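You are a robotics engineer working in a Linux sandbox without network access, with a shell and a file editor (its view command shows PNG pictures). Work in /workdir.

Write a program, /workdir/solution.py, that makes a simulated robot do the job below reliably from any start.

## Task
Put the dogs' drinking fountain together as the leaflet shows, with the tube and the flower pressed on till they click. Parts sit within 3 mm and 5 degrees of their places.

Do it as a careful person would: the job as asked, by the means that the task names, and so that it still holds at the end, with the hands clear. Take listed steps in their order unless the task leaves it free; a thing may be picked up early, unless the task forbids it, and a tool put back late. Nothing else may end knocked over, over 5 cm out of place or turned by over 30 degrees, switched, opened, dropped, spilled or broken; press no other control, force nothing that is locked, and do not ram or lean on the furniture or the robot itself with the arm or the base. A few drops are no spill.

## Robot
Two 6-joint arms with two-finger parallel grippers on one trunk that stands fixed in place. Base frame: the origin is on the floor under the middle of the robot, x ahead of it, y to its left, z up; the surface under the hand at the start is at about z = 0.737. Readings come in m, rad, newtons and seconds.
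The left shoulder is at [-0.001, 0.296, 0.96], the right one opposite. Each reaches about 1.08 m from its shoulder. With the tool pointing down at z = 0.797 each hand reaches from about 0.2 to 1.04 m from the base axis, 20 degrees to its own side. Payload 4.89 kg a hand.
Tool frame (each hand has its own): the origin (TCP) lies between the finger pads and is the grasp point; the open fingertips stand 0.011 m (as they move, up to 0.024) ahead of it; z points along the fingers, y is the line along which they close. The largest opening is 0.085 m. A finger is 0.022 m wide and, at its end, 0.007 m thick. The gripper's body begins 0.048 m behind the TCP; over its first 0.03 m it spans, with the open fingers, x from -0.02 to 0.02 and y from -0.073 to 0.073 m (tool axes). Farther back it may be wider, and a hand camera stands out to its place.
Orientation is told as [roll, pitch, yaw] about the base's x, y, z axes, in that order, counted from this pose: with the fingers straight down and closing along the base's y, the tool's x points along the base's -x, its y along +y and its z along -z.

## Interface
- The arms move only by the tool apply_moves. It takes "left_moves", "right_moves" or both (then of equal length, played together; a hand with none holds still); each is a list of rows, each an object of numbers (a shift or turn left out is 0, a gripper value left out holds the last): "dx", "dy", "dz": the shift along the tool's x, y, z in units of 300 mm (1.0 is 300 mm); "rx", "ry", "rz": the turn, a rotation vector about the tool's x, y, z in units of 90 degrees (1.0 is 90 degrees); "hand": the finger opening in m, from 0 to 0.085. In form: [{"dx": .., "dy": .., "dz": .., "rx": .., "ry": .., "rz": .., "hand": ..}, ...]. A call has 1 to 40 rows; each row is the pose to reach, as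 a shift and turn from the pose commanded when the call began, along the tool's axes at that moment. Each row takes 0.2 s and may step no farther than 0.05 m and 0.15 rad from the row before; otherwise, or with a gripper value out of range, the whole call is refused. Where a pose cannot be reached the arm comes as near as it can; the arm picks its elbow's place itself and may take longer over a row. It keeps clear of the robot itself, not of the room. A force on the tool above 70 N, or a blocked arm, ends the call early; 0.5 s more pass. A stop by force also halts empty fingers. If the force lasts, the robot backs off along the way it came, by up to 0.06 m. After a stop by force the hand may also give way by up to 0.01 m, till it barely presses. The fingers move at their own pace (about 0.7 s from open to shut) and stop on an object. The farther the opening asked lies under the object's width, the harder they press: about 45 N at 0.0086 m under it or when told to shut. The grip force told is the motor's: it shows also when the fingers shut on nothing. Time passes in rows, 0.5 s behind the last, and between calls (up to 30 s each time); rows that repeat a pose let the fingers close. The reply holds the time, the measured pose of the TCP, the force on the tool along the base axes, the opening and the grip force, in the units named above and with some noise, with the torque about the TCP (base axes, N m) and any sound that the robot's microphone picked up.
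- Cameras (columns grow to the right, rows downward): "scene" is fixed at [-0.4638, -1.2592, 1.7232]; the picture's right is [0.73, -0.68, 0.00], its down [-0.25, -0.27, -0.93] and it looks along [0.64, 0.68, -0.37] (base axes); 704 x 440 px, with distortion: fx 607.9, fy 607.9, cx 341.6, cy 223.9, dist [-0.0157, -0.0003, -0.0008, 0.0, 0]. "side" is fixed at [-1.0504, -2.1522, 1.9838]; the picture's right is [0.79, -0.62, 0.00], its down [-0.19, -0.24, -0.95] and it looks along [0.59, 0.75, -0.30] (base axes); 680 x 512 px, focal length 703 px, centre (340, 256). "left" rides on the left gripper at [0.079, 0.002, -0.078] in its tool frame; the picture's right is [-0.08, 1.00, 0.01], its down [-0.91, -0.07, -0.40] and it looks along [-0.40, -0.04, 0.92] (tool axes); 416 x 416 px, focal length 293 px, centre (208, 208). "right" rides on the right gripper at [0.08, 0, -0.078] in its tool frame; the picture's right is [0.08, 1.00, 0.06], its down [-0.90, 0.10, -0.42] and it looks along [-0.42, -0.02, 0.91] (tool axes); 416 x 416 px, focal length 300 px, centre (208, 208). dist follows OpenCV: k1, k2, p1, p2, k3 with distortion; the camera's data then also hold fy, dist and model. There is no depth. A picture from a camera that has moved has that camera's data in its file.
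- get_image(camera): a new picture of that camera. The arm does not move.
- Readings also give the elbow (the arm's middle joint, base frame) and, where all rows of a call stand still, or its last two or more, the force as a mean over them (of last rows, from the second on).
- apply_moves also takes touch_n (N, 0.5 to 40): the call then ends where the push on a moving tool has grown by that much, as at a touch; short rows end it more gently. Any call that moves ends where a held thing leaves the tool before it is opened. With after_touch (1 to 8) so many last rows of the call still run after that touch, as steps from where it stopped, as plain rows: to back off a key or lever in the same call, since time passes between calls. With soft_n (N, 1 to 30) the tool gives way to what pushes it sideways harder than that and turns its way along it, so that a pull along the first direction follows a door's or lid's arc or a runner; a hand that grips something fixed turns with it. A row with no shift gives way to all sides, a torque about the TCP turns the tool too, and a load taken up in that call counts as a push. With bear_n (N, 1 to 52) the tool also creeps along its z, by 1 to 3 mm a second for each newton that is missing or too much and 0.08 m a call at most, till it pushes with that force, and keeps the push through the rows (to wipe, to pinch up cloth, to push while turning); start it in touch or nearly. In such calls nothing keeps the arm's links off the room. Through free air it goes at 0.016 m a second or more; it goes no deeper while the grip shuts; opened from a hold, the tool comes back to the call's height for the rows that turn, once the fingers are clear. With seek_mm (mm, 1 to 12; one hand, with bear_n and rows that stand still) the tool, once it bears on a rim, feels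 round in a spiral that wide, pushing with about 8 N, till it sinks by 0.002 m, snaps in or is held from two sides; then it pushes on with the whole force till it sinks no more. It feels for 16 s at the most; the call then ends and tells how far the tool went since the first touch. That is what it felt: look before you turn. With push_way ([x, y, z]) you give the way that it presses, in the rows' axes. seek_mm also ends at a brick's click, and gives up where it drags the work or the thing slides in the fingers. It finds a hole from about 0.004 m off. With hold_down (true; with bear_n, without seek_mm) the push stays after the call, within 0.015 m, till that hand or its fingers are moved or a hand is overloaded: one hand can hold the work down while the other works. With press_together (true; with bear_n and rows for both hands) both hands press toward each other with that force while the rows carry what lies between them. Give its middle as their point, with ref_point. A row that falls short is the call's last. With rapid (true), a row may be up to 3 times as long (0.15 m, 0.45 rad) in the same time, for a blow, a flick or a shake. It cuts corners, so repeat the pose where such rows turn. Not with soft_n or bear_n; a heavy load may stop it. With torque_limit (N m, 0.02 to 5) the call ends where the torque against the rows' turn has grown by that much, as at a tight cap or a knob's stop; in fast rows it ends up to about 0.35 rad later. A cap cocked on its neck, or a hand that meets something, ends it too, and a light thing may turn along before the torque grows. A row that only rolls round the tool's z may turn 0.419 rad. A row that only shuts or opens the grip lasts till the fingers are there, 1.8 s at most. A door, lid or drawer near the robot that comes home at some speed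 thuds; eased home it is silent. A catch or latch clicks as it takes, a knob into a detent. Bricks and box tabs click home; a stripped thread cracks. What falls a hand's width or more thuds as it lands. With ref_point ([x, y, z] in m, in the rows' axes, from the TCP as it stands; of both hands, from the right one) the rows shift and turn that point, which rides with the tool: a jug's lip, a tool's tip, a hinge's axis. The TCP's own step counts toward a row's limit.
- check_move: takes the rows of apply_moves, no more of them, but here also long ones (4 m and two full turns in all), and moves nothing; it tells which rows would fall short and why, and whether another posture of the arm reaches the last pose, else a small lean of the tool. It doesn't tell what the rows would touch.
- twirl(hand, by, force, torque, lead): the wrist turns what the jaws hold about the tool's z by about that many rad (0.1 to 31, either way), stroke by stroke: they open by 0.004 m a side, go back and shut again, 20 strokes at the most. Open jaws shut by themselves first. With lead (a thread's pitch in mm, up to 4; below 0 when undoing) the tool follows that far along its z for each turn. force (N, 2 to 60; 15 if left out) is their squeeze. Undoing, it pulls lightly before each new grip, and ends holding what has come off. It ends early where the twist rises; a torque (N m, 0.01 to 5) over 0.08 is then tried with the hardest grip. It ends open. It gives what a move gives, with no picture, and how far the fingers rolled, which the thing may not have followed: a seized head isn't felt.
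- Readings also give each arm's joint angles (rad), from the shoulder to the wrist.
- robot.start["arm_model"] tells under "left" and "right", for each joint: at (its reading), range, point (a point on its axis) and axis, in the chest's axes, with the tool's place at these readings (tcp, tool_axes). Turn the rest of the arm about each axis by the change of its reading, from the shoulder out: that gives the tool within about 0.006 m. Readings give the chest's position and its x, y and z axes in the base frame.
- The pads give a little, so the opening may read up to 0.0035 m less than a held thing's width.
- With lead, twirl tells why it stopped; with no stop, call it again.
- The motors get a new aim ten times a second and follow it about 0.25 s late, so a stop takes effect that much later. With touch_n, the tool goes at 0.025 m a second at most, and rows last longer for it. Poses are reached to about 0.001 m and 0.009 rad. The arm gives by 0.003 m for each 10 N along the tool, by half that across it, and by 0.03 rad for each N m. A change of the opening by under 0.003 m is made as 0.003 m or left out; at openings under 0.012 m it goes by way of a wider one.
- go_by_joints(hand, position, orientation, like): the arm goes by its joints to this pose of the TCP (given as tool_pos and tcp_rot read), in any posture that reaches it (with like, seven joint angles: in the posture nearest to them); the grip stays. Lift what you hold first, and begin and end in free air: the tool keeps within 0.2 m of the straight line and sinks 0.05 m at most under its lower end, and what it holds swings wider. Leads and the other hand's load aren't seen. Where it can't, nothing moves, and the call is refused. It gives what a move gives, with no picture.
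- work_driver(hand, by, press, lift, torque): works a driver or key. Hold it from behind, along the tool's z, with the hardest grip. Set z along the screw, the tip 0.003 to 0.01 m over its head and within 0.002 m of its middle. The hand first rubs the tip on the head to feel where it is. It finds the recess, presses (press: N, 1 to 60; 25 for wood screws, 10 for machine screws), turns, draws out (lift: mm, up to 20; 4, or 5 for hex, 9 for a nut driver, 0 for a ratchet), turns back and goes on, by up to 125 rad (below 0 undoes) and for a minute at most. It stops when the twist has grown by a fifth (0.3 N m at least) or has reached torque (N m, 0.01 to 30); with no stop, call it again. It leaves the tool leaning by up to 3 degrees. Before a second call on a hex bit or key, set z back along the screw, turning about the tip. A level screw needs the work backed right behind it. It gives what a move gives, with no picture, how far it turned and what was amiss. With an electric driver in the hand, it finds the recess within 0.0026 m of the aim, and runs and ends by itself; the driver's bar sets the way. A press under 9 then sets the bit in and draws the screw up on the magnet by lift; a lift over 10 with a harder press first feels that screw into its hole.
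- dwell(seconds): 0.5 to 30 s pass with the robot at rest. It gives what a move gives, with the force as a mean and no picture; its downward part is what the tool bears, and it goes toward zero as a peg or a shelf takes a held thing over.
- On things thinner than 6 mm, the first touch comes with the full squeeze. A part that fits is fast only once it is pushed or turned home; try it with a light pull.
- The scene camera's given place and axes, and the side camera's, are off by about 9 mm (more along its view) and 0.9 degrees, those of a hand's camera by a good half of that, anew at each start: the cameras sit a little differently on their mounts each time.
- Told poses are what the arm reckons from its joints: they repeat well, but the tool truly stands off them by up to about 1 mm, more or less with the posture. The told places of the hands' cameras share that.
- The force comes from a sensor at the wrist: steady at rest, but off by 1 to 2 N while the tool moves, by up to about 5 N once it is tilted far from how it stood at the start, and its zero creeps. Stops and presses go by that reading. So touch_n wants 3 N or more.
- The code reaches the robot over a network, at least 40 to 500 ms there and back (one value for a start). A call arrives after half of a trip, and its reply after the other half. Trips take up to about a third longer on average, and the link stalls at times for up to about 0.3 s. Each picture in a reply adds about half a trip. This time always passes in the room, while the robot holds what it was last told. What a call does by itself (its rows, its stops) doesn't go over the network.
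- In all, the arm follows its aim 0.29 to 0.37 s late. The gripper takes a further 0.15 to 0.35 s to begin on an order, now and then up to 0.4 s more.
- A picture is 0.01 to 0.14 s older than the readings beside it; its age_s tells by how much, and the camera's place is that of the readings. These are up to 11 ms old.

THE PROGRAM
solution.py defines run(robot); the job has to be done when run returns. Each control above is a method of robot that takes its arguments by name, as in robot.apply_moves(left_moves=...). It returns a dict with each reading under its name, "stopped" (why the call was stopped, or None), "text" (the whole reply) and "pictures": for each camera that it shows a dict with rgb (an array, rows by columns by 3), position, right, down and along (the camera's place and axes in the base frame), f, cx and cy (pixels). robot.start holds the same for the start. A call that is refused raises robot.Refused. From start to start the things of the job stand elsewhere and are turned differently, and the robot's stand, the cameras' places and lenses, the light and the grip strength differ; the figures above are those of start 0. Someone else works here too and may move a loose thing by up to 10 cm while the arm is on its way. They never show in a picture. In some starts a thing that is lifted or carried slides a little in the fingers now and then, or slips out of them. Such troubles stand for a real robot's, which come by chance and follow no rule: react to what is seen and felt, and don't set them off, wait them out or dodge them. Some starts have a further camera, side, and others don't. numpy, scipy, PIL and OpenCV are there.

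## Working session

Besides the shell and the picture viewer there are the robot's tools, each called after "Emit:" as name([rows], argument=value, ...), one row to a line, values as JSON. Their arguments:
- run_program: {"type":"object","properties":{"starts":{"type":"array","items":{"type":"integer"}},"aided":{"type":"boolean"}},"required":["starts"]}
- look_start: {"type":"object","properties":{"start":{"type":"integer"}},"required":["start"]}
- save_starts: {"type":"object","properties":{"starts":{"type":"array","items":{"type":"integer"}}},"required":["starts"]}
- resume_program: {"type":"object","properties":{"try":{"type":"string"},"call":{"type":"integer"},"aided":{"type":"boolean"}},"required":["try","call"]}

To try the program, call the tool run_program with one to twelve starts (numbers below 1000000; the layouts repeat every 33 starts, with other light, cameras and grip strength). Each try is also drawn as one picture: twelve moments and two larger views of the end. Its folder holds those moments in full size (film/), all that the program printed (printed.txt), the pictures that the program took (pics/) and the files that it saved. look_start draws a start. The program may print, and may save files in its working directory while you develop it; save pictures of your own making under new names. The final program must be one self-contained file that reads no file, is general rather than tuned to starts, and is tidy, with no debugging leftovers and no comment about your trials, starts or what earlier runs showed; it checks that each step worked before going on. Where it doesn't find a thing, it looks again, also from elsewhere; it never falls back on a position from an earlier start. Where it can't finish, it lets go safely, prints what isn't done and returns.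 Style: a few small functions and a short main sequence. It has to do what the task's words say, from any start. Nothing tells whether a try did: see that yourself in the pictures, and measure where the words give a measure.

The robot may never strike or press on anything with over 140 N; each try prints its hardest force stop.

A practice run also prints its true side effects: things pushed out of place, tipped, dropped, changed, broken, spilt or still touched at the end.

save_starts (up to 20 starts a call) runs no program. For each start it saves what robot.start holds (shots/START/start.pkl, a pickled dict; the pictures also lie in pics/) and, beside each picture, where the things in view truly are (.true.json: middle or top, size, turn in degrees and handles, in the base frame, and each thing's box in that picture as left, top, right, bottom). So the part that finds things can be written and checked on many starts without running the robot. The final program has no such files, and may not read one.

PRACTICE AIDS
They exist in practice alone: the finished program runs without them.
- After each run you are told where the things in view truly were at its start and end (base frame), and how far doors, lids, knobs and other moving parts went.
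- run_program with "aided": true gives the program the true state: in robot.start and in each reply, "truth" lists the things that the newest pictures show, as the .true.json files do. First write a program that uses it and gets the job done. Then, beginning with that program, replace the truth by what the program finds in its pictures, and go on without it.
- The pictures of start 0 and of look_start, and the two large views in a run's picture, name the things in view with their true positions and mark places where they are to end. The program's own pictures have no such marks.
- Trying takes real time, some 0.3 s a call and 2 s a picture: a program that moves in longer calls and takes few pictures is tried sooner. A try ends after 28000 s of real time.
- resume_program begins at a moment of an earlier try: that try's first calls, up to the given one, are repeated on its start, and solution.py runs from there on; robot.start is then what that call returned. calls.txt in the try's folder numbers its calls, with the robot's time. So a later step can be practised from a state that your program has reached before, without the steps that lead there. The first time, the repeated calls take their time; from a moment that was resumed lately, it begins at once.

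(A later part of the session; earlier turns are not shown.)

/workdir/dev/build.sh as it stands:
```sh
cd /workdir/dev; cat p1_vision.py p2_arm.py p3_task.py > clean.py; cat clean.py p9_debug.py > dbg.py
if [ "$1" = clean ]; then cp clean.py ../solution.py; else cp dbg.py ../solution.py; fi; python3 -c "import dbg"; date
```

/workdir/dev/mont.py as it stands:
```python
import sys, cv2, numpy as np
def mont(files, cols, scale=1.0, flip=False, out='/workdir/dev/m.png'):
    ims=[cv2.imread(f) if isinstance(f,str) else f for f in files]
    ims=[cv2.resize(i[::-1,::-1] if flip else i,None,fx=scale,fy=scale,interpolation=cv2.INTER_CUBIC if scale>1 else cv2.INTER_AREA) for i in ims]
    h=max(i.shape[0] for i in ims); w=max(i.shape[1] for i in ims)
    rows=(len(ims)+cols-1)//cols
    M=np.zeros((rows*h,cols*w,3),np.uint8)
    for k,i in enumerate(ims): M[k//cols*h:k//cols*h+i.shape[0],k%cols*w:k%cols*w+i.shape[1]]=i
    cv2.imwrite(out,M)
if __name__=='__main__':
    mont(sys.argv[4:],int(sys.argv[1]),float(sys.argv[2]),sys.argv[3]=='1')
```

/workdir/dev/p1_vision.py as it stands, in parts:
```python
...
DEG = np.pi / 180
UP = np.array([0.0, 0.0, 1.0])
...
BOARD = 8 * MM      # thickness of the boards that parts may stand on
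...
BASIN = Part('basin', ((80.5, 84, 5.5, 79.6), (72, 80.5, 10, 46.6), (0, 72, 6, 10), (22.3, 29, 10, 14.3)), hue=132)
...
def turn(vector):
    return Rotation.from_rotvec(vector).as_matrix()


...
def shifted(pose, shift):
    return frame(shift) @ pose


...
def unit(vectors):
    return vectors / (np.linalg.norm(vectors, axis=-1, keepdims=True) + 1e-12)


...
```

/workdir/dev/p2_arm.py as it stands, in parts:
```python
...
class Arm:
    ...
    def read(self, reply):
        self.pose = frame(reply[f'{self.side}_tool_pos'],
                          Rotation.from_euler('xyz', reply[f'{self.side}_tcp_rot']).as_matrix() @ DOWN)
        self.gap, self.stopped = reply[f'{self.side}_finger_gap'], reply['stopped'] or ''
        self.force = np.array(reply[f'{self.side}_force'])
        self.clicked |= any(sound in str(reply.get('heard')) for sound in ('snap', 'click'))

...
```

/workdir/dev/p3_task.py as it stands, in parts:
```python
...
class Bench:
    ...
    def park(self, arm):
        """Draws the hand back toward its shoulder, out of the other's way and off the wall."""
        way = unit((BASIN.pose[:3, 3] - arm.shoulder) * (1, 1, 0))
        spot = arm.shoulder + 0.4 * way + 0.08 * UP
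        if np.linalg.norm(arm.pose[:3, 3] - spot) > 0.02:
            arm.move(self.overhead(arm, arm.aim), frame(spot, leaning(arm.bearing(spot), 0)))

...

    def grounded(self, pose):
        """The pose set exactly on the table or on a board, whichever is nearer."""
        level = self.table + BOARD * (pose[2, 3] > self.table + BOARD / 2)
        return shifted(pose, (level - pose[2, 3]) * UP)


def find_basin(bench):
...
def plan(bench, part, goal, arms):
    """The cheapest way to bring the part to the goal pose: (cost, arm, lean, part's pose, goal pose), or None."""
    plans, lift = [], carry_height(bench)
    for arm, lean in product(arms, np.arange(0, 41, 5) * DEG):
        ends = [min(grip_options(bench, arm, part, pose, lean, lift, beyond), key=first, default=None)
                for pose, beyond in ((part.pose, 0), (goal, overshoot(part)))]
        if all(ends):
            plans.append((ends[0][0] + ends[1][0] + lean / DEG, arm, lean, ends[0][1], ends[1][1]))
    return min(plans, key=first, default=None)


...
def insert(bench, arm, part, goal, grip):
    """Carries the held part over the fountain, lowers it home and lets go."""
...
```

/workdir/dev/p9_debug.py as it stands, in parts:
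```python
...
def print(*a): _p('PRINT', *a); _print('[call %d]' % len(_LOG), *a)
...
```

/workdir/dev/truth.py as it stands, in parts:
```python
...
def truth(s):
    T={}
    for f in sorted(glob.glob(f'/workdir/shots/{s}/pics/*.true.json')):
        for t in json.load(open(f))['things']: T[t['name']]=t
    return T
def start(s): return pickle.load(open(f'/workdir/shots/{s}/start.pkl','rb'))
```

```bash
cd /workdir; ls runs/009_start15; cat runs/009_start15/log.txt | cut -c1-220
```

```text
calls.txt
film
film.png
log.pkl
log.txt
pics
printed.txt
solution.py
#1 2s r move<find_basin [ 567.6 -422.8 1105. ] [  0.  -20.2  25.1] F [-0.8  0.  -0.1] gap 85.3 0N  
   @2 search find_basin basin 0.73 [727.8 -50.5 738.1] tilt 0.0 err [ 2.8  5.5 -6.9] ttilt 0
#3 5s l move<park<travel [ 387.1  189.8 1039.7] [  0.2   0.  -15.3] F [ 0.1  0.  -1. ] gap 85.3 0N  
#4 8s r move<travel<view [596.6 -73.4 910.1] [  0.  -34.8  18.8] F [-1.4  0.7  0. ] gap 85.3 0N  
   @5 search calibrate basin 0.80 [726.  -54.1 740.3] tilt 0.0 err [ 1.   1.9 -4.7] ttilt 0
   @5 refine calibrate basin [727.2 -53.6 739.9] tilt 0.4 err [ 2.   2.3 -5.1] ttilt 0
#6 12s r move<travel<view [ 689.2 -140.1  939.9] [  0.1 -20.   78.7] F [-1.1  0.4 -0.4] gap 85.3 0N  
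   @7 search calibrate basin 0.79 [723.4 -54.9 739.6] tilt 0.0 err [-1.6  1.1 -5.4] ttilt 0
   @7 refine calibrate basin [723.6 -54.3 739.2] tilt 0.3 err [-1.5  1.5 -5.8] ttilt 0
#8 15s r move<travel<view [686.9 -65.2 963.6] [-0.2 -0.1 49. ] F [0.1 0.2 0.8] gap 85.3 0N  
   @9 search calibrate basin 0.79 [723.1 -55.3 738.9] tilt 0.0 err [-1.9  0.7 -6.1] ttilt 0
   @9 refine calibrate basin [723.2 -54.9 738.7] tilt 0.4 err [-1.8  0.8 -6.3] ttilt 0
#10 18s r move<travel<view [694.5 -22.3 963.3] [ -0.1   0.1 -11. ] F [-0.2 -0.7  0.4] gap 85.3 0N  
   @11 search calibrate basin 0.80 [724.6 -54.4 739.2] tilt 0.0 err [-0.4  1.6 -5.8] ttilt 0
   @11 refine calibrate basin [725.  -54.4 738.9] tilt 0.4 err [-0.3  1.6 -6.1] ttilt 0
#12 21s r move<travel<view [669.1  27.9 940.1] [  0.1 -20.  -41.2] F [ 0.1 -0.2  0.7] gap 85.3 0N  
   @13 search calibrate basin 0.76 [726.5 -55.7 739.6] tilt 0.0 err [ 1.5  0.3 -5.4] ttilt 0
   @13 refine calibrate basin [727.1 -56.3 739.2] tilt 0.4 err [ 1.9 -0.1 -5.8] ttilt 0
   @13 solve_mount calibrate [-1.2  4.7 -5.1] [ 6.9 -2.8  1.1] basin [724.7 -56.1 744.8] tilt 0.0 err [-0.3 -0.1 -0.2] ttilt 0 [0.8, 0.79, 0.78, 0.8, 0.77]
#14 25s r move<park<travel [ 410.6 -227.8 1039.3] [ 0.  -0.3  9.2] F [0.1 0.3 0.3] gap 85.3 0N  
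#15 28s l move<travel<view [619.5  10.9 933.7] [ -0.1 -34.8 -26.1] F [-1.7  1.1 -1.4] gap 85.3 0N  
   @16 search calibrate basin 0.74 [724.3 -54.8 744.6] tilt 0.0 err [-0.7  1.2 -0.4] ttilt 0
   @16 refine calibrate basin [723.3 -54.6 745.1] tilt 0.3 err [-1.5  1.5  0.1] ttilt 0
#17 31s l move<travel<view [647.2 -91.1 961.6] [  0.  -19.9  33.9] F [-0.2  1.1 -0.8] gap 85.3 0N  
   @18 search calibrate basin 0.74 [723.9 -56.5 745.4] tilt 0.0 err [-1.1 -0.5  0.4] ttilt 0
   @18 refine calibrate basin [723.4 -56.9 745.8] tilt 0.3 err [-1.4 -0.7  0.8] ttilt 0
#19 34s l move<travel<view [701.2 -43.9 980.1] [-0.3  0.   3.9] F [-0.3  0.  -0.5] gap 85.3 0N  
   @20 search calibrate basin 0.73 [723.7 -55.3 745.6] tilt 0.0 err [-1.3  0.7  0.6] ttilt 0
   @20 refine calibrate basin [723.5 -55.4 745.9] tilt 0.3 err [-1.4  0.7  0.9] ttilt 0
#21 38s l move<travel<view [723.6 -30.5 979.7] [ -0.2   0.2 -56. ] F [-0.2  0.  -0.8] gap 85.3 0N  
   @22 search calibrate basin 0.74 [724.2 -54.3 745.8] tilt 0.0 err [-0.8  1.7  0.8] ttilt 0
   @22 refine calibrate basin [724.4 -54.3 745.8] tilt 0.2 err [-0.7  1.7  0.8] ttilt 0
#23 41s l move<travel<view [731.9  28.9 962. ] [  0.4 -20.1 -86.1] F [-0.8 -0.6 -1.3] gap 85.3 0N  
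   @24 search calibrate basin 0.74 [724.6 -53.8 745.2] tilt 0.0 err [-0.4  2.2  0.2] ttilt 0
   @24 refine calibrate basin [724.5 -53.3 745.5] tilt 0.3 err [-0.4  2.5  0.5] ttilt 0
   @24 solve_mount calibrate [ 0.4 -0.4  1.6] [-4.4 -1.3  6. ] basin [724.9 -55.5 744.8] tilt 0.0 err [-0.1  0.5 -0.2] ttilt 0 [0.75, 0.74, 0.73, 0.74, 0.74]
#25 44s l move<travel<view [ 613.4  250.  1030.3] [  0.1 -14.9 -36.7] F [-0.5  0.5 -1.9] gap 85.3 0N  
#27 47s l move<travel<view [ 572.4  127.  1030. ] [  0.  -15.1  13.1] F [-0.6  1.1 -1. ] gap 85.3 0N  
   @28 search survey drinking dish 0.74 [817.9 174.2 752.8] tilt 0.0 err [-0.1 -0.8 -0.2] ttilt 0
   @28 search survey filter holder 0.43 [808.7 187.7 744.8] tilt 0.0 err [-44.3 423.7  -8.2] ttilt 0
   @28 search survey foam sleeve 0.82 [721.6 305.3 752.8] tilt 0.0 err [ 0.6  0.3 -0.2] ttilt 0
   @28 search survey cartridge 0.00 None
   @28 search survey flower 0.00 None
   @28 search survey pump 0.68 [689.4 187.1 752.8] tilt 0.0 err [ 0.4  0.1 -0.2] ttilt 0
   @28 search survey riser tube 0.31 [1002.3  224.9  752.8] tilt 0.0 err [ 61.3 562.9  -0.2] ttilt 0
#29 54s l move<park<travel [ 384.4  187.1 1040.1] [ -0.1   0.  -16. ] F [-0.1  0.8 -0.6] gap 85.3 0N  
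#30 57s r move<travel<view [ 518.7 -218.5 1011.6] [  0.1 -14.8 -28.9] F [-0.5 -0.5  0.8] gap 85.3 0N  
#32 60s r move<travel<view [ 484.7 -362.  1012.3] [  0.2 -15.1  20.8] F [-0.7  0.6  0.6] gap 85.3 0N  
   @33 search survey filter holder 0.79 [ 853.  -236.9  752.8] tilt 0.0 err [ 0.  -0.9 -0.2] ttilt 0
   @33 search survey cartridge 0.85 [ 672.6 -391.5  744.8] tilt 0.0 err [ 0.6 -0.5 -0.2] ttilt 0
   @33 search survey flower 0.80 [ 527.5 -256.7  744.8] tilt 0.0 err [ 0.5  0.3 -0.2] ttilt 0
   @33 search survey riser tube 0.54 [ 941.  -338.7  752.8] tilt 0.0 err [-0.  -0.7 -0.2] ttilt 0
   @33 plan fit pump cost 7 right lean 0
#34 68s r move<travel<pick [689.2 187.7 885.5] [ 0.   0.2 29.5] F [-0.6  0.2  1. ] gap 61.2 0N  
   @35 match sight pump 0.60 [688.6 187.3 752.8] tilt 0.0 err [-0.4  0.3 -0.2] ttilt 0
#36 69s r move<pick<fit [688.5 186.8 834.8] [ 0.   0.1 29.5] F [-0.3 -0.4  1.3] gap 61.2 0N  
   @37 match sight pump 0.61 [688.6 187.4 752.8] tilt 0.0 err [-0.4  0.4 -0.2] ttilt 0
#38 71s r move<pick<fit [688.7 186.6 829.5] [ 0.   0.1 30. ] F [ 0.3 -0.5  1. ] gap 61.2 0N  
#39 73s r feel<pick<fit [689.2 187.3 786.3] [ 0.   0.1 30. ] F [-0.3  0.   0.9] gap 61.2 0N {'touch_n': 5} 
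#40 75s r set_gap<pick<fit [689.3 187.4 786.4] [ 0.   0.1 29.9] F [-0.4  0.2  2.6] gap 42.8 37N  
   @41 match sight pump 0.52 [688.7 187.3 752.8] tilt 0.0 err [-0.3  0.3 -0.2] ttilt 0
#42 78s r move<insert<fit [688.6 186.9 888.3] [ 0.   0.1 30. ] F [-0.6 -0.1 -0.4] gap 42.8 37N  
#43 80s r move<insert<fit [725.5 -56.  888.8] [ 0.2  0.  15.4] F [-0.4  0.7  0. ] gap 42.8 37N  
   @44 match check_grip pump 0.48 [725.2 -55.6 854.8] tilt 0.3 err [ 0.1  0.3 -0.2] ttilt 0
   @44 check_grip aim_at_seat SAME before 0.49 [724.9 -55.6 855.2] tilt 0.2 err [-0.1  0.3  0.2] ttilt 0
   @44 match sight_fountain fountain 0.76 [724.6 -55.6 744.8] tilt 0.0 err [-0.4  0.4 -0.2] ttilt 0
#45 82s r move<insert<fit [725.5 -55.6 810. ] [ 0.2  0.  15.5] F [ 0.2 -0.2  0.4] gap 42.8 37N  
   @46 match check_grip pump 0.45 [725.  -55.9 776.8] tilt 0.3 err [-0.1  0.1 -0.2] ttilt 0
   @46 check_grip aim_at_seat SAME before 0.45 [725.  -55.9 776.7] tilt 0.2 err [ 0.   0.1 -0.3] ttilt 0
   @46 match sight_fountain fountain 0.69 [724.7 -56.  744.8] tilt 0.0 err [-0.3  0.  -0.2] ttilt 0
#47 84s r move<insert<fit [725.7 -55.8 798.3] [ 0.2  0.  15.5] F [-0.4  0.3  0.4] gap 42.8 37N  
#48 86s r feel<lower<insert [725.6 -55.9 784.5] [ 0.1  0.  15.5] F [-0.1 -0.2  1.2] gap 42.8 37N {'touch_n': 4} TOUCH
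#49 88s r set_gap<release<insert [725.6 -55.9 784.5] [ 0.1  0.  15.5] F [ 0.3 -0.1  0.9] gap 55.5 0N  
#50 90s r move<release<insert [725.5 -56.  934.7] [ 0.1  0.  15.5] F [-0.3  0.5 -0.1] gap 55.5 0N  
   @51 match sight_fountain fountain 0.75 [724.7 -55.8 744.8] tilt 0.0 err [-0.3  0.2 -0.2] ttilt 0
   @51 match seated pump 0.53 [726.7 -56.5 750.5] tilt 0.3 err [ 1.8 -0.6 -0.5] ttilt 0
   @51 seated fit True
   @51 plan fit foam sleeve cost 1 left lean 0
#52 94s r move<park<travel [ 410.4 -227.7 1039.1] [ 0.1 -0.1  9.3] F [ 0.  -0.1  0.5] gap 55.5 0N  
#53 97s l move<travel<pick [721.3 304.3 878. ] [-0.1  0.  -0.8] F [-0.1  0.5  0.1] gap 76.5 0N  
   @54 match sight foam sleeve 0.78 [720.8 306.4 752.8] tilt 0.0 err [-0.2  1.4 -0.2] ttilt 0
#55 99s l move<pick<fit [720.5 306.2 814.7] [-0.1 -0.1 -1.2] F [-0.7 -0.2  0.3] gap 76.5 0N  
   @56 match sight foam sleeve 0.74 [721.  306.3 752.8] tilt 0.0 err [-0.   1.3 -0.2] ttilt 0
#57 100s l move<pick<fit [720.4 306.1 810.4] [-0.1  0.  -0.8] F [-0.3  0.1 -0.3] gap 76.5 0N  
#58 103s l feel<pick<fit [720.8 305.6 778.4] [-0.1  0.  -0.8] F [-0.1 -0.3  0. ] gap 76.5 0N {'touch_n': 5} 
#59 104s l set_gap<pick<fit [720.8 305.4 778.4] [-0.1  0.  -0.8] F [ 0.1 -0.2  0.1] gap 57.5 1N  
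   @60 match sight foam sleeve 0.54 [720.8 306.  752.8] tilt 0.0 err [-0.2  1.  -0.2] ttilt 0
#61 106s l move<insert<fit [720.4 305.6 879.7] [-0.1  0.  -0.8] F [ 0.2 -0.1 -1.1] gap 57.5 1N  
#62 110s l move<insert<fit [724.  -57.1 880.4] [ -0.2   0.  -29.6] F [-0.9  0.5 -0.5] gap 57.5 1N  
   @63 match check_grip foam sleeve 0.64 [724.3 -56.2 855. ] tilt 0.2 err [0.3 0.9 0. ] ttilt 0
   @63 check_grip aim_at_seat SAME before 0.67 [724.3 -56.2 854.8] tilt 0.1 err [ 0.3  0.8 -0.2] ttilt 0
   @63 match sight_fountain fountain 0.60 [725.1 -55.  744.8] tilt 0.0 err [ 0.1  1.  -0.2] ttilt 0
   @63 refine aim_at_seat pump [725.4 -54.8 750.8] tilt 0.0 err [ 0.4  1.2 -0.2] ttilt 0
#64 112s l move<insert<fit [724.5 -55.8 825. ] [ -0.3   0.  -29.6] F [-0.4  0.3 -0.3] gap 57.5 2N  
   @65 match check_grip foam sleeve 0.72 [724.7 -55.3 800. ] tilt 0.3 err [ 0.7  0.8 -0. ] ttilt 0
   @65 check_grip aim_at_seat SAME before 0.72 [724.7 -55.3 799.8] tilt 0.2 err [ 0.7  0.7 -0.2] ttilt 0
   @65 match sight_fountain fountain 0.53 [725.1 -55.  744.8] tilt 0.0 err [ 0.1  1.  -0.2] ttilt 0
   @65 refine aim_at_seat pump [725.3 -54.9 750.8] tilt 0.0 err [ 0.3  1.1 -0.2] ttilt 0
#66 113s l move<insert<fit [724.5 -55.5 812.9] [ -0.3   0.  -29.6] F [ 0.1 -0.6  0.4] gap 57.5 1N  
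#67 117s l feel<lower<insert [724.9 -55.8 781.6] [ -0.2  -0.1 -29.6] F [-0.3  0.1  1.5] gap 58.0 2N {'touch_n': 4} 
#68 118s l set_gap<release<insert [724.9 -55.8 781.5] [ -0.2  -0.1 -29.6] F [-0.3  0.3 -0.5] gap 70.7 0N  
#69 120s l move<release<insert [724.9 -55.8 934.8] [ -0.2  -0.1 -29.6] F [-0.7  0.9 -1.4] gap 70.7 0N  
   @70 match sight_fountain fountain 0.66 [725.1 -55.2 744.8] tilt 0.0 err [ 0.1  0.8 -0.2] ttilt 0
   @70 match seated foam sleeve 0.80 [725.3 -55.8 758.6] tilt 0.3 err [ 1.4  0.1 -1.4] ttilt 0
   @70 seated fit True
   @70 plan fit riser tube cost 1 right lean 0
#71 124s l move<park<travel [ 385.9  188.1 1040. ] [  0.   -0.2 -16. ] F [-0.4  0.4 -0.2] gap 70.7 0N  
#72 129s r move<travel<pick [ 941.4 -338.8  918.7] [-0.2  0.   0.1] F [0.2 0.  0.7] gap 33.5 0N  
   @73 match sight riser tube 0.61 [ 940.8 -338.5  752.8] tilt 0.0 err [-0.2 -0.5 -0.2] ttilt 0
#74 130s r move<pick<fit [ 940.5 -337.9  870.8] [-0.2 -0.1  0.1] F [-0.2 -0.1  1.2] gap 33.5 0N  
   @75 match sight riser tube 0.63 [ 941.3 -338.5  752.8] tilt 0.0 err [ 0.3 -0.5 -0.2] ttilt 0
#76 132s r move<pick<fit [ 941.2 -339.   865.5] [-0.2 -0.1  0.1] F [-0.1 -0.3  0.9] gap 33.5 0N  
#77 135s r feel<pick<fit [ 941.8 -338.4  819.7] [-0.2 -0.1  0.1] F [0.1 0.1 1.6] gap 33.5 0N {'touch_n': 5} 
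#78 136s r set_gap<pick<fit [ 941.8 -338.4  819.9] [-0.2 -0.1  0.1] F [0.4 0.  1.5] gap 14.7 48N  
   @79 match sight riser tube 0.56 [ 940.8 -338.5  752.8] tilt 0.0 err [-0.2 -0.5 -0.2] ttilt 0
#80 139s r move<insert<fit [ 941.  -338.3  922. ] [-0.2 -0.1  0.1] F [-0.1  0.2  0.1] gap 14.7 47N  
#81 142s r move<insert<fit [725.9 -54.9 921.2] [ 0.   0.  15.1] F [0.1 0.  0.2] gap 14.7 46N  
   @82 match check_grip riser tube 0.54 [725.  -54.8 854.5] tilt 0.2 err [ 0.   0.  -0.5] ttilt 0
   @82 check_grip aim_at_seat SAME before 0.53 [724.9 -54.9 854.5] tilt 0.3 err [ 0.  -0.1 -0.5] ttilt 0
   @82 match sight_fountain fountain 0.81 [724.8 -56.1 744.8] tilt 0.0 err [-0.2 -0.1 -0.2] ttilt 0
   @82 refine aim_at_seat pump [724.8 -56.1 750.8] tilt 0.0 err [-0.2 -0.1 -0.2] ttilt 0
#83 144s r move<insert<fit [725.9 -56.5 878.4] [-0.4 -0.2 15.1] F [ 0.2 -0.3  0.8] gap 14.7 47N  
   @84 match check_grip riser tube 0.51 [725.1 -56.9 811.9] tilt 0.3 err [-0.1  0.3 -0.1] ttilt 0
   @84 check_grip aim_at_seat SAME before 0.50 [725.  -56.9 812. ] tilt 0.2 err [-0.1  0.2 -0. ] ttilt 0
   @84 match sight_fountain fountain 0.80 [724.6 -56.  744.8] tilt 0.0 err [-0.4  0.  -0.2] ttilt 0
   @84 refine aim_at_seat pump [724.6 -55.9 750.8] tilt 0.0 err [-0.4  0.1 -0.2] ttilt 0
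#85 145s r move<insert<fit [725.3 -55.6 866.7] [-0.4 -0.2 15.1] F [-0.6  0.   0.8] gap 14.7 47N  
#86 148s r feel<lower<insert [725.6 -55.4 851.2] [-0.4 -0.2 15.1] F [-0.3 -0.2  2.1] gap 14.7 47N {'touch_n': 4} TOUCH
#87 150s r feel<press<insert [725.8 -55.3 851.2] [-0.4 -0.2 15.1] F [-0.5 -0.3  2.5] gap 14.7 47N {'touch_n': 14} TOUCH
#88 154s r feel<press<insert [726.1 -55.1 850.8] [-0.5 -0.2 15.1] F [-3.5 -1.6 20.9] gap 14.7 46N {'touch_n': 22} 
#89 154s r move<press<insert [725.5 -55.5 851.1] [-0.4 -0.3 15.1] F [-0.1  0.2  3.7] gap 14.7 47N  
#90 158s r feel<press<insert [726.1 -55.3 849.7] [-0.4 -0.3 15.1] F [-3.4 -0.8 24.6] gap 14.7 46N {'touch_n': 30}  heard: snap
#91 159s r move<press<insert [725.8 -55.5 849.9] [-0.3 -0.4 15. ] F [0.8 0.6 3.3] gap 14.7 47N  
#92 160s r set_gap<release<insert [725.4 -55.5 849.1] [-0.3 -0.3 15. ] F [-0.4  0.4  0.8] gap 27.2 0N  
#93 162s r move<release<insert [725.6 -55.6 934.6] [-0.3 -0.4 15. ] F [-0.6 -0.4 -0.1] gap 27.2 0N  
   @94 match sight_fountain fountain 0.82 [724.7 -56.1 744.8] tilt 0.0 err [-0.3 -0.1 -0.2] ttilt 0
   @94 match seated riser tube 0.63 [724.7 -56.1 783.1] tilt 0.1 err [-0.2 -0.1  0.1] ttilt 0
   @94 seated fit True
   @94 plan fit filter holder cost 1 right lean 0
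#95 166s r move<travel<pick [ 853.5 -237.3  884.2] [ 0.2 -0.1  0.1] F [-0.3 -0.3  0.4] gap 44.5 0N  
   @96 match sight filter holder 0.77 [ 853.  -236.5  752.8] tilt 0.0 err [ 0.  -0.5 -0.2] ttilt 0
#97 167s r move<pick<fit [ 853.3 -236.3  819.7] [ 0.2 -0.1  0.1] F [-1.   0.2  1.3] gap 44.5 0N  
   @98 match sight filter holder 0.75 [ 853.  -236.5  752.8] tilt 0.0 err [-0.  -0.5 -0.2] ttilt 0
#99 169s r move<pick<fit [ 853.1 -236.4  814.6] [ 0.2  0.  -0.5] F [0.1 0.2 1.2] gap 44.5 0N  
#100 171s r feel<pick<fit [ 853.2 -236.3  784.9] [ 0.2  0.  -0.4] F [-0.4 -0.4  1.2] gap 44.5 0N {'touch_n': 5} 
#101 173s r set_gap<pick<fit [ 853.2 -236.3  785.1] [ 0.2  0.  -0.9] F [0.  0.  0.8] gap 25.5 40N  
   @102 match sight filter holder 0.74 [ 853.1 -236.2  752.8] tilt 0.0 err [ 0.1 -0.2 -0.2] ttilt 0
#103 175s r move<insert<fit [ 852.5 -236.2  911.6] [ 0.2  0.  -0.9] F [-0.4 -0.6 -0.6] gap 25.5 40N  
#104 178s r move<insert<fit [753.7 -48.8 911.8] [ 0.4  0.1 14.1] F [-0.1 -0.2 -0.3] gap 25.5 40N  
   @105 match check_grip filter holder 0.76 [753.2 -48.8 879.5] tilt 0.3 err [ 0.3  0.2 -0.5] ttilt 0
   @105 check_grip aim_at_seat SAME before 0.74 [753.3 -48.9 879.9] tilt 0.3 err [ 0.3  0.1 -0.1] ttilt 0
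   @105 match sight_fountain fountain 0.73 [724.8 -56.  744.8] tilt 0.0 err [-0.2  0.  -0.2] ttilt 0
#106 179s r move<insert<fit [724.8 -56.6 901.9] [-0.1 -0.1 14. ] F [-0.4 -0.4 -0.3] gap 25.5 40N  
#107 187s r feel<lower<insert [725.3 -56.2 823.9] [ 0.  -0.1 14. ] F [-0.3 -0.3  0.8] gap 25.5 40N {'touch_n': 4} TOUCH
#108 188s r set_gap<release<insert [725.2 -56.2 823.9] [ 0.  -0.1 14.1] F [ 0.1 -0.2  0.5] gap 38.0 0N  
#109 190s r move<release<insert [724.7 -56.1 935. ] [ 0.  -0.1 14.1] F [-0.4  0.1  0. ] gap 38.0 0N  
   @110 match sight_fountain fountain 0.75 [724.6 -55.8 744.8] tilt 0.0 err [-0.4  0.2 -0.2] ttilt 0
   @110 match seated filter holder 0.66 [725.  -55.8 791.4] tilt 0.2 err [-0.1  0.2 -0.6] ttilt 0
   @110 seated fit True
   @110 plan fit cartridge cost 2 right lean 0
#111 195s r move<travel<pick [ 672.9 -392.   869.1] [  0.1   0.1 -15.8] F [-0.1  0.2  1.6] gap 76.0 0N  
   @112 match sight cartridge 0.81 [ 672.3 -391.   744.8] tilt 0.0 err [ 0.3 -0.  -0.2] ttilt 0
#113 196s r move<pick<fit [ 672.9 -391.2  801.5] [  0.1   0.1 -15.7] F [-0.3  0.1  0.5] gap 76.0 0N  
   @114 match sight cartridge 0.75 [ 672.2 -391.   744.8] tilt 0.0 err [ 0.2 -0.  -0.2] ttilt 0
#115 198s r move<pick<fit [ 672.7 -391.1  796.5] [  0.1   0.1 -15.8] F [0.  0.  0.9] gap 76.0 0N  
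#116 200s r feel<pick<fit [ 672.7 -391.3  769.1] [  0.1   0.  -15.8] F [-0.3 -0.3  1.1] gap 76.0 0N {'touch_n': 5} 
#117 201s r set_gap<pick<fit [ 672.8 -391.   768.4] [  0.1   0.  -15.8] F [ 0.2 -0.1  1.4] gap 57.5 32N  
   @118 match sight cartridge 0.66 [ 672.4 -390.7  744.8] tilt 0.0 err [ 0.4  0.3 -0.2] ttilt 0
#119 204s r move<insert<fit [ 672.4 -391.2  904. ] [  0.1   0.  -15.8] F [-0.5  0.  -0.1] gap 57.5 31N  
#120 208s r move<insert<fit [725.2 -57.  903.3] [ 0.2  0.1 14.8] F [-0.4  0.2  0.2] gap 57.5 31N  
   @121 match check_grip cartridge 0.61 [724.5 -56.9 879.3] tilt 0.6 err [-0.4  0.1 -0.8] ttilt 0
   @121 check_grip aim_at_seat SAME before 0.64 [724.4 -56.9 879.6] tilt 0.2 err [-0.6  0.1 -0.4] ttilt 0
   @121 match sight_fountain fountain 0.72 [724.9 -56.  744.8] tilt 0.0 err [-0.1  0.  -0.2] ttilt 0
   @121 refine aim_at_seat filter holder [725.  -56.  791.4] tilt 0.0 err [-0.   0.  -0.6] ttilt 0
#122 210s r move<insert<fit [726.  -56.3 893.4] [ 0.2  0.1 14.8] F [-0.1 -0.2  0.5] gap 57.5 31N  
#123 217s r feel<lower<insert [725.5 -55.6 819.4] [ 0.2  0.1 14.9] F [0.1 0.2 1.5] gap 57.5 31N {'touch_n': 4} TOUCH
#124 219s r set_gap<release<insert [725.4 -55.7 819.4] [ 0.2  0.1 14.9] F [-0.5  0.1  0.8] gap 70.5 0N  
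#125 221s r move<release<insert [725.1 -55.6 935. ] [ 0.2  0.1 14.9] F [-0.1 -0.3  0.2] gap 70.5 0N  
   @126 match sight_fountain fountain 0.74 [725.1 -55.9 744.8] tilt 0.0 err [ 0.1  0.1 -0.2] ttilt 0
   @126 match seated cartridge 0.69 [725.1 -55.6 795.3] tilt 0.1 err [ 0.1 -0.6 -0.7] ttilt 0
   @126 seated fit True
   @126 plan fit drinking dish cost 2 left lean 0
#127 224s r move<park<travel [ 411.1 -228.1 1038.9] [ 0.2 -0.2  9.3] F [0.2 0.2 0.1] gap 70.5 0N  
#128 229s l move<travel<pick [818.6 174.7 890. ] [ 0.   0.1 -1.2] F [-0.1  0.4 -0.2] gap 47.5 0N  
   @129 match sight drinking dish 0.78 [818.2 175.9 752.8] tilt 0.0 err [ 0.2  0.9 -0.2] ttilt 0
#130 230s l move<pick<fit [818.3 176.1 824.2] [ 0.   0.1 -1.2] F [0.2 0.7 0. ] gap 47.5 0N  
   @131 match sight drinking dish 0.76 [818.3 176.1 752.8] tilt 0.0 err [ 0.3  1.1 -0.2] ttilt 0
#132 232s l move<pick<fit [818.3 176.3 819.2] [ 0.   0.1 -0.7] F [ 0.2  0.  -0.1] gap 47.5 0N  
#133 234s l feel<pick<fit [818.5 176.5 789.5] [ 0.   0.1 -0.7] F [-0.3  0.   0.1] gap 47.5 0N {'touch_n': 5} 
#134 236s l set_gap<pick<fit [818.4 176.5 789.6] [ 0.   0.1 -0.7] F [-0.5  0.2  0.2] gap 29.5 43N  
   @135 match sight drinking dish 0.58 [818.3 176.7 752.8] tilt 0.0 err [ 0.3  0.7 -0.2] ttilt 0
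#136 238s l move<insert<fit [818.5 176.4 917.1] [ 0.   0.1 -0.7] F [ 0.   0.1 -2.6] gap 29.5 43N  
#137 241s l move<insert<fit [750.8 -71.8 915.5] [  0.3   0.1 -29.6] F [-0.2  0.1 -2.5] gap 29.5 43N  
   @138 match check_grip drinking dish 0.52 [751.1 -70.9 879.2] tilt 0.2 err [1.1 1.  0.2] ttilt 0
   @138 check_grip aim_at_seat SAME before 0.54 [751.1 -70.9 879. ] tilt 0.3 err [ 1.1  1.  -0. ] ttilt 0
   @138 match sight_fountain fountain 0.70 [725.7 -55.  744.8] tilt 0.0 err [ 0.7  1.  -0.2] ttilt 0
#139 242s l move<insert<fit [725.9 -55.4 906. ] [  0.3   0.1 -29.6] F [-0.2  0.4 -2.3] gap 29.5 43N  
#140 248s l feel<lower<insert [726.  -56.1 854.6] [  0.1   0.1 -29.6] F [-0.3 -0.3  1.3] gap 29.5 44N {'touch_n': 4} TOUCH
#141 249s l set_gap<release<insert [725.9 -56.  854.6] [  0.1   0.1 -29.6] F [ 0.1 -0.3  0.5] gap 42.0 0N  
#142 251s l move<release<insert [725.4 -55.6 934.7] [  0.1   0.1 -29.6] F [ 0.2  0.1 -0.7] gap 42.0 0N  
   @143 match seated drinking dish 0.72 [725.9 -55.5 817.5] tilt 0.3 err [ 0.8  0.6 -0.5] ttilt 0
   @143 seated fit True
   @143 plan fit flower cost 5 left lean 0
#144 254s l move<travel<pick [ 548.6 -234.3  934.5] [  0.2   0.1 -39.4] F [ 0.   0.8 -0.2] gap 68.0 0N   left hand out of reach, approached as far as the arm can: row 9 (row 9: the arm would meet the other arm; short by 
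PRINT Not done: the left arm fell short
```

```bash
cd /workdir; tail -2 runs/009_start15/log.txt; cat dev/truth.py dev/util.py; python3 - <<'E'
import sys; sys.path.insert(0,'dev')
from truth import *
import numpy as np
np.set_printoptions(precision=2,suppress=True,linewidth=200)
for s in range(33):
    t=truth(s); st=start(s)
    print(s, ' '.join('%s(%.2f,%.2f)'%(k.split()[-1][:4],*v['centre'][:2]) for k,v in t.items() if 'centre' in v), 'L',np.array(st['left_tool_pos']),'R',np.array(st['right_tool_pos']))
E
```

```text
#144 254s l move<travel<pick [ 548.6 -234.3  934.5] [  0.2   0.1 -39.4] F [ 0.   0.8 -0.2] gap 68.0 0N   left hand out of reach, approached as far as the arm can: row 9 (row 9: the arm would meet the other arm; short by 0.031 m and 0.017 rad)
PRINT Not done: the left arm fell short
import json,glob,pickle
def truth(s):
    T={}
    for f in sorted(glob.glob(f'/workdir/shots/{s}/pics/*.true.json')):
        for t in json.load(open(f))['things']: T[t['name']]=t
    return T
def start(s): return pickle.load(open(f'/workdir/shots/{s}/start.pkl','rb'))
import pickle, sys, time
from p1_vision import *
from truth import *
from mont import mont
np.set_printoptions(precision=2,suppress=True,linewidth=170)
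PARTS={'fountain basin':BASIN,'fountain pump':PUMP,'foam sleeve':FOAM,'riser tube':TUBE,'filter holder':HOLDER,'carbon cartridge':CARTRIDGE,'drinking dish':DISH,'flower spout':FLOWER}
def told(c): return frame(c['position'],np.array([c['right'],c['down'],c['along']]).T)
def mount(d,h): return np.linalg.inv(frame(d[h+'_tool_pos'],Rotation.from_euler('xyz',d[h+'_tcp_rot']).as_matrix()@DOWN))@told(d['pictures'][h])
def tpose(t): return frame(t['centre'][:2]+t['foot_top_z'][:1],turn([0,0,t['yaw']*DEG]))
def draw(v,items,sc=2,box=None,others=(),gam=.7):
    im=(255*(v.image[:,:,::-1].clip(0)/255)**gam).astype(np.uint8); im=cv2.resize(im,None,fx=sc,fy=sc,interpolation=cv2.INTER_CUBIC)
    cs,_=cv2.findContours(cv2.resize(v.free,None,fx=sc,fy=sc).astype(np.uint8),cv2.RETR_LIST,cv2.CHAIN_APPROX_SIMPLE); cv2.drawContours(im,cs,-1,(0,255,255),1)
    for p,pose in items:
        pts,_=v.contour(p,pose,[o for o in others if o is not p])
        for q in v.project(carried(pose,pts)): cv2.circle(im,tuple(np.round((q+.5)*sc-.5).clip(-999,9999).astype(int).tolist()),1 if sc>1.5 else 0,(0,0,255),-1)
    if box: im=im[int(box[0]*sc):int(box[1]*sc),int(box[2]*sc):int(box[3]*sc)]
    return im
0 basi(0.84,-0.24) pump(0.82,0.03) slee(0.84,0.14) hold(0.94,0.06) cart(0.69,-0.53) dish(0.83,-0.47) tube(0.84,-0.60) spou(0.62,-0.37) L [0.56 0.02 1.09] R [ 0.43 -0.44  1.09]
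1 basi(0.83,-0.22) pump(0.72,0.06) slee(0.77,0.21) hold(0.79,-0.46) cart(0.66,-0.51) dish(0.86,0.12) tube(0.81,-0.58) spou(0.55,-0.40) boar(0.77,-0.46) L [0.47 0.05 1.11] R [ 0.55 -0.53  1.11]
2 basi(0.80,-0.15) pump(0.70,0.09) slee(0.70,0.20) hold(0.81,-0.37) cart(0.52,-0.48) dish(0.81,0.15) tube(0.86,-0.48) spou(0.64,-0.34) boar(0.79,0.14) L [0.56 0.04 1.03] R [ 0.49 -0.43  1.09]
3 basi(0.74,0.11) pump(0.62,0.31) slee(0.61,0.48) hold(0.80,-0.09) cart(0.76,-0.20) dish(0.72,0.40) tube(0.89,-0.16) spou(0.62,-0.23) boar(0.69,0.40) boar(0.80,-0.12) L [0.59 0.37 1.07] R [ 0.54 -0.13  1.06]
4 basi(0.74,-0.24) pump(0.73,-0.05) slee(0.72,0.10) hold(0.84,0.05) cart(0.46,-0.50) dish(0.75,-0.47) tube(0.81,-0.57) spou(0.51,-0.40) boar(0.81,0.04) boar(0.73,-0.48) L [ 0.56 -0.04  1.04] R [ 0.47 -0.46  1.07]
5 basi(0.79,-0.21) pump(0.83,0.06) slee(0.87,0.12) hold(0.88,-0.47) cart(0.75,-0.53) dish(0.95,0.01) tube(0.90,-0.57) spou(0.68,-0.39) L [0.56 0.   1.03] R [ 0.54 -0.58  1.1 ]
6 basi(0.83,0.18) pump(0.67,0.39) slee(0.65,0.46) hold(0.84,-0.08) cart(0.76,-0.18) dish(0.79,0.40) tube(0.91,-0.19) spou(0.59,-0.20) boar(0.76,0.41) boar(0.83,-0.11) leaf(1.07,0.23) L [0.67 0.31 1.03] R [ 0.52 -0.2   1.01]
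7 basi(0.87,-0.04) pump(0.80,0.13) slee(0.80,0.25) hold(0.92,0.20) cart(0.84,-0.36) dish(0.95,-0.25) tube(0.97,-0.37) spou(0.61,-0.27) L [0.52 0.2  1.04] R [ 0.5  -0.31  1.1 ]
8 basi(0.92,-0.13) pump(0.84,0.08) slee(0.89,0.23) hold(0.88,-0.39) cart(0.72,-0.46) dish(0.98,0.11) tube(0.86,-0.50) spou(0.64,-0.33) boar(0.83,-0.41) L [0.56 0.05 1.07] R [ 0.51 -0.38  1.05]
9 basi(0.79,-0.03) pump(0.77,0.17) slee(0.83,0.32) hold(0.83,-0.26) cart(0.61,-0.22) dish(0.91,0.20) tube(0.82,-0.37) spou(0.71,-0.21) boar(0.80,-0.27) L [0.53 0.17 1.07] R [ 0.62 -0.31  1.02]
10 basi(0.84,-0.00) pump(0.73,0.18) slee(0.77,0.35) hold(0.89,-0.24) cart(0.56,-0.34) dish(0.87,0.25) tube(0.94,-0.36) spou(0.65,-0.23) boar(0.84,0.25) boar(0.85,-0.28) L [0.54 0.16 1.01] R [ 0.61 -0.28  1.09]
11 basi(0.83,0.18) pump(0.68,0.45) slee(0.66,0.54) hold(0.79,0.50) cart(0.55,-0.10) dish(0.88,-0.03) tube(0.92,-0.14) spou(0.67,-0.08) boar(0.75,0.48) boar(0.86,-0.06) L [0.53 0.4  1.01] R [ 0.55 -0.1   1.02]
12 basi(0.76,-0.18) pump(0.76,-0.02) slee(0.75,0.12) hold(0.77,-0.40) cart(0.46,-0.34) dish(0.86,0.03) tube(0.79,-0.53) spou(0.57,-0.40) boar(0.75,-0.43) boar(0.84,0.05) L [0.56 0.07 1.06] R [ 0.64 -0.46  1.06]
13 basi(0.88,0.02) pump(0.69,0.28) slee(0.71,0.41) hold(0.81,0.34) cart(0.75,-0.29) dish(0.84,-0.21) tube(0.89,-0.33) spou(0.63,-0.22) boar(0.78,0.32) boar(0.83,-0.24) L [0.65 0.29 1.1 ] R [ 0.54 -0.27  1.01]
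14 basi(0.76,-0.15) pump(0.77,0.06) slee(0.79,0.21) hold(0.83,-0.40) cart(0.76,-0.49) dish(0.88,0.10) tube(0.91,-0.49) spou(0.62,-0.41) boar(0.85,0.11) L [0.56 0.03 1.06] R [ 0.46 -0.4   1.06]
15 basi(0.72,-0.06) pump(0.69,0.19) slee(0.72,0.30) hold(0.85,-0.24) cart(0.67,-0.39) dish(0.82,0.17) tube(0.94,-0.34) spou(0.53,-0.26) boar(0.78,0.20) L [0.54 0.16 1.09] R [ 0.57 -0.42  1.1 ]
16 basi(0.90,-0.17) pump(0.80,0.09) slee(0.82,0.20) hold(0.82,-0.39) cart(0.54,-0.36) dish(0.93,0.11) tube(0.86,-0.52) spou(0.64,-0.39) boar(0.81,-0.42) L [0.55 0.12 1.04] R [ 0.6  -0.54  1.03]
17 basi(0.82,0.04) pump(0.77,0.20) slee(0.70,0.33) hold(0.82,0.34) cart(0.66,-0.28) dish(0.88,-0.17) tube(0.95,-0.28) spou(0.61,-0.15) boar(0.79,0.34) L [0.7  0.3  1.02] R [ 0.53 -0.19  1.07]
18 basi(0.76,-0.07) pump(0.73,0.19) slee(0.79,0.27) hold(0.81,-0.29) cart(0.69,-0.38) dish(0.87,0.17) tube(0.82,-0.43) spou(0.56,-0.29) boar(0.76,-0.33) boar(0.83,0.17) L [0.55 0.09 1.07] R [ 0.53 -0.31  1.11]
19 basi(0.84,0.22) pump(0.68,0.41) slee(0.69,0.54) hold(0.79,0.46) cart(0.59,-0.06) dish(0.85,-0.05) tube(0.95,-0.13) spou(0.73,-0.05) boar(0.83,-0.07) boar(0.77,0.47) L [0.57 0.37 1.05] R [ 0.6  -0.11  1.01]
20 basi(0.81,0.06) pump(0.70,0.21) slee(0.69,0.32) hold(0.82,0.31) cart(0.64,-0.23) dish(0.84,-0.17) tube(0.91,-0.27) spou(0.66,-0.33) boar(0.78,0.30) L [0.53 0.18 1.1 ] R [ 0.5  -0.26  1.09]
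21 basi(0.72,-0.21) pump(0.76,0.00) slee(0.81,0.11) hold(0.91,0.02) cart(0.67,-0.54) dish(0.77,-0.43) tube(0.85,-0.55) spou(0.49,-0.45) boar(0.75,-0.47) boar(0.87,0.02) L [0.56 0.01 1.04] R [ 0.5  -0.52  1.07]
22 basi(0.86,-0.05) pump(0.73,0.20) slee(0.74,0.28) hold(0.84,0.20) cart(0.64,-0.38) dish(0.85,-0.29) tube(0.94,-0.37) spou(0.65,-0.24) boar(0.84,-0.30) boar(0.82,0.22) L [0.54 0.16 1.05] R [ 0.62 -0.31  1.07]
23 basi(0.84,-0.21) pump(0.77,-0.00) slee(0.83,0.13) hold(0.84,-0.40) cart(0.74,-0.55) dish(0.93,0.03) tube(0.86,-0.52) spou(0.57,-0.42) boar(0.88,0.02) L [0.65 0.04 1.  ] R [ 0.48 -0.46  1.1 ]
24 basi(0.76,-0.16) pump(0.83,0.04) slee(0.82,0.17) hold(0.95,0.11) cart(0.55,-0.38) dish(0.84,-0.37) tube(0.89,-0.52) spou(0.72,-0.41) boar(0.81,-0.42) L [0.6  0.09 1.08] R [ 0.6  -0.45  1.05]
25 basi(0.78,-0.03) pump(0.73,0.18) slee(0.73,0.28) hold(0.86,0.27) cart(0.58,-0.29) dish(0.86,-0.26) tube(0.95,-0.36) spou(0.68,-0.30) boar(0.82,0.25) boar(0.84,-0.28) L [0.59 0.17 1.05] R [ 0.6  -0.27  1.1 ]
26 basi(0.80,0.08) pump(0.62,0.33) slee(0.66,0.41) hold(0.74,0.31) cart(0.77,-0.24) dish(0.84,-0.14) tube(0.93,-0.24) spou(0.55,-0.15) boar(0.72,0.34) boar(0.83,-0.16) L [0.59 0.33 1.06] R [ 0.59 -0.27  1.08]
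27 basi(0.89,-0.21) pump(0.78,0.04) slee(0.77,0.12) hold(0.87,-0.42) cart(0.64,-0.41) dish(0.91,0.09) tube(0.89,-0.55) spou(0.76,-0.40) boar(0.83,-0.44) boar(0.87,0.06) L [0.55 0.11 1.05] R [ 0.57 -0.4   1.06]
28 basi(0.88,-0.12) pump(0.79,0.08) slee(0.81,0.25) hold(0.91,0.14) cart(0.58,-0.32) dish(0.84,-0.34) tube(0.86,-0.46) spou(0.63,-0.42) boar(0.82,-0.36) L [0.55 0.11 1.09] R [ 0.65 -0.35  1.1 ]
29 basi(0.87,-0.28) pump(0.82,-0.03) slee(0.92,0.09) hold(0.95,-0.05) cart(0.73,-0.57) dish(0.85,-0.54) tube(0.89,-0.65) spou(0.64,-0.41) boar(0.84,-0.54) L [ 0.56 -0.03  1.04] R [ 0.53 -0.45  1.02]
30 basi(0.75,-0.06) pump(0.75,0.13) slee(0.76,0.29) hold(0.82,-0.28) cart(0.71,-0.42) dish(0.85,0.20) tube(0.86,-0.39) spou(0.49,-0.23) boar(0.79,-0.33) boar(0.82,0.20) L [0.6  0.12 1.1 ] R [ 0.69 -0.41  1.01]
31 basi(0.82,-0.02) pump(0.83,0.18) slee(0.84,0.32) hold(0.90,-0.23) cart(0.67,-0.31) dish(0.94,0.24) tube(0.96,-0.32) spou(0.67,-0.23) boar(0.88,-0.25) L [0.41 0.59 1.04] R [ 0.55 -0.33  1.03]
32 basi(0.88,-0.30) pump(0.87,-0.01) slee(0.85,-0.10) hold(0.97,-0.08) cart(0.53,-0.47) dish(0.79,-0.55) tube(0.83,-0.68) spou(0.68,-0.51) boar(0.77,-0.57) L [ 0.56 -0.04  1.03] R [ 0.48 -0.65  1.07]
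```

View /workdir/runs/009_start15/film.png

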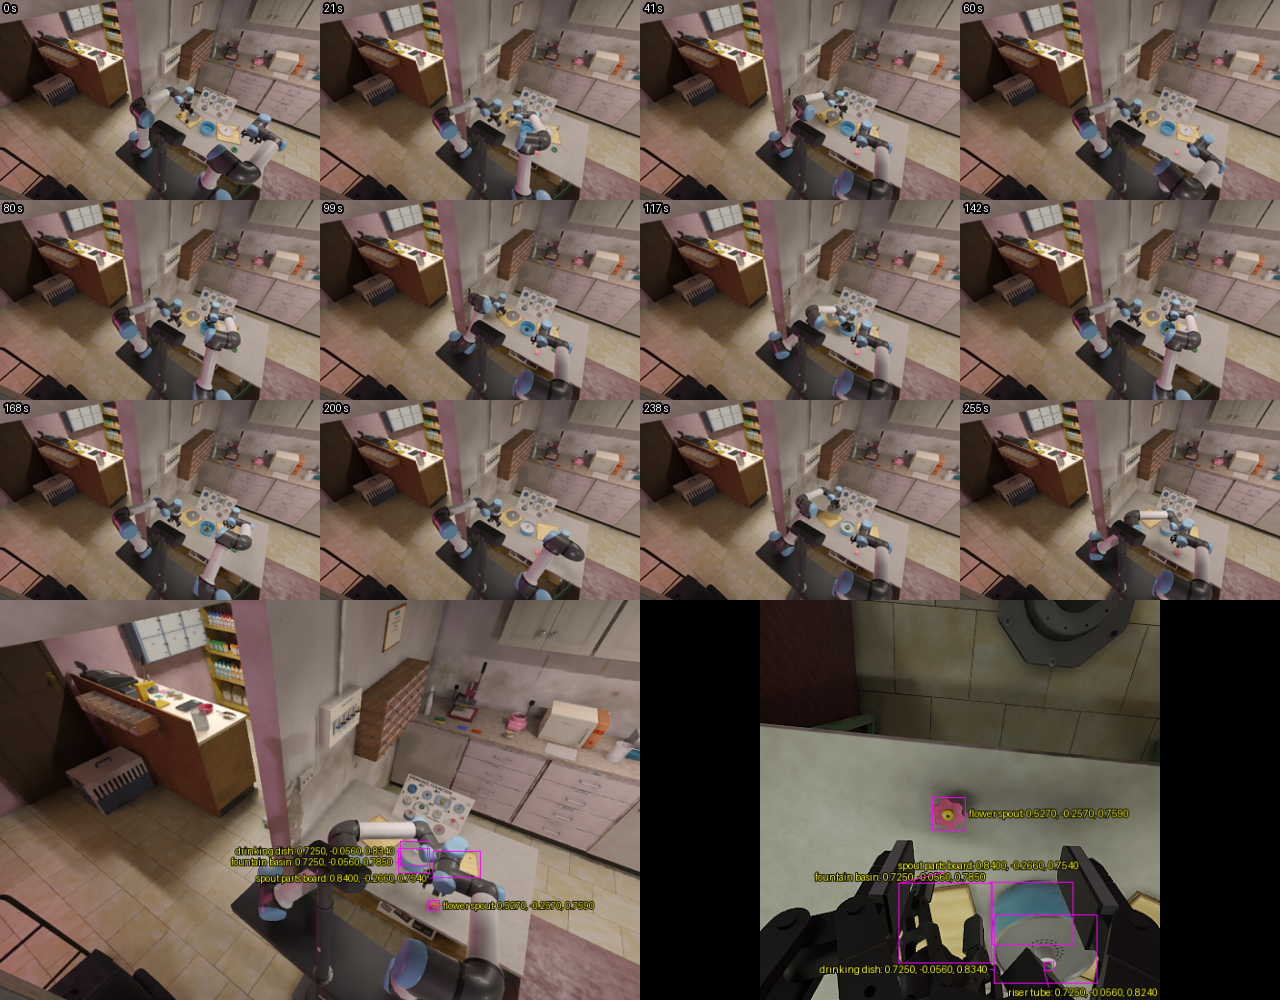

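```bash
cd /workdir/dev; python3 - <<'E'
import re
s=open('p3_task.py').read()
s=s.replace('''        way = unit((BASIN.pose[:3, 3] - arm.shoulder) * (1, 1, 0))
        spot = arm.shoulder + 0.4 * way + 0.08 * UP
''','''        way = unit((BASIN.pose[:3, 3] - arm.shoulder) * (1, 1, 0))
        spot = arm.shoulder + 0.34 * turn((arm is self.right) * -45 * DEG * UP) @ way + 0.08 * UP
''')
s=s.replace('''
    def grounded(self, pose):
        """The pose set exactly on the table or on a board, whichever is nearer."""
        level = self.table + BOARD * (pose[2, 3] > self.table + BOARD / 2)
        return shifted(pose, (level - pose[2, 3]) * UP)
''','')
s=s.replace('''            plans.append((ends[0][0] + ends[1][0] + lean / DEG, arm, lean, ends[0][1], ends[1][1]))
''','''            cost = ends[0][0] + ends[1][0] + lean / DEG + 50 * np.linalg.norm(part.pose[:3, 3] - arm.shoulder)
            plans.append((cost, arm, lean, ends[0][1], ends[1][1]))
''')
open('p3_task.py','w').write(s)
E
sh build.sh; cat t3.py | head -60
```

```text
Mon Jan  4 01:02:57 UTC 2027
from util import *
tt={n:[] for n in PARTS}
for s in range(0,33,2):
    d=start(s); T=truth(s); z=T['fountain basin']['foot_top_z'][0]; line=''
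    for n,p in PARTS.items():
        P=tpose(T[n]); h='left' if P[1,3]>T['fountain basin']['centre'][1] else 'right'
        v=View(d['pictures'][h],mount(d,h),np.eye(4),.085)
        pts,nn=v.contour(p,P); vis=v.agreement(carried(P,pts)[None],nn)[1][0]/len(pts)
        t0=time.time(); q,sc=search([v],p,[frame([.78,d[h+'_tool_pos'][1],z])],.3,(0,BOARD)); tt[n].append(time.time()-t0)
        e=999 if q is None else np.linalg.norm((q-P)[:3,3])*1000
        line+=' | %s %.2f %3d%s'%(p.name[:4],sc,e,'' if e<35 else ' BAD vis%.1f'%vis)
    print(s,line)
print({n:round(np.mean(t),1) for n,t in tt.items()})
```

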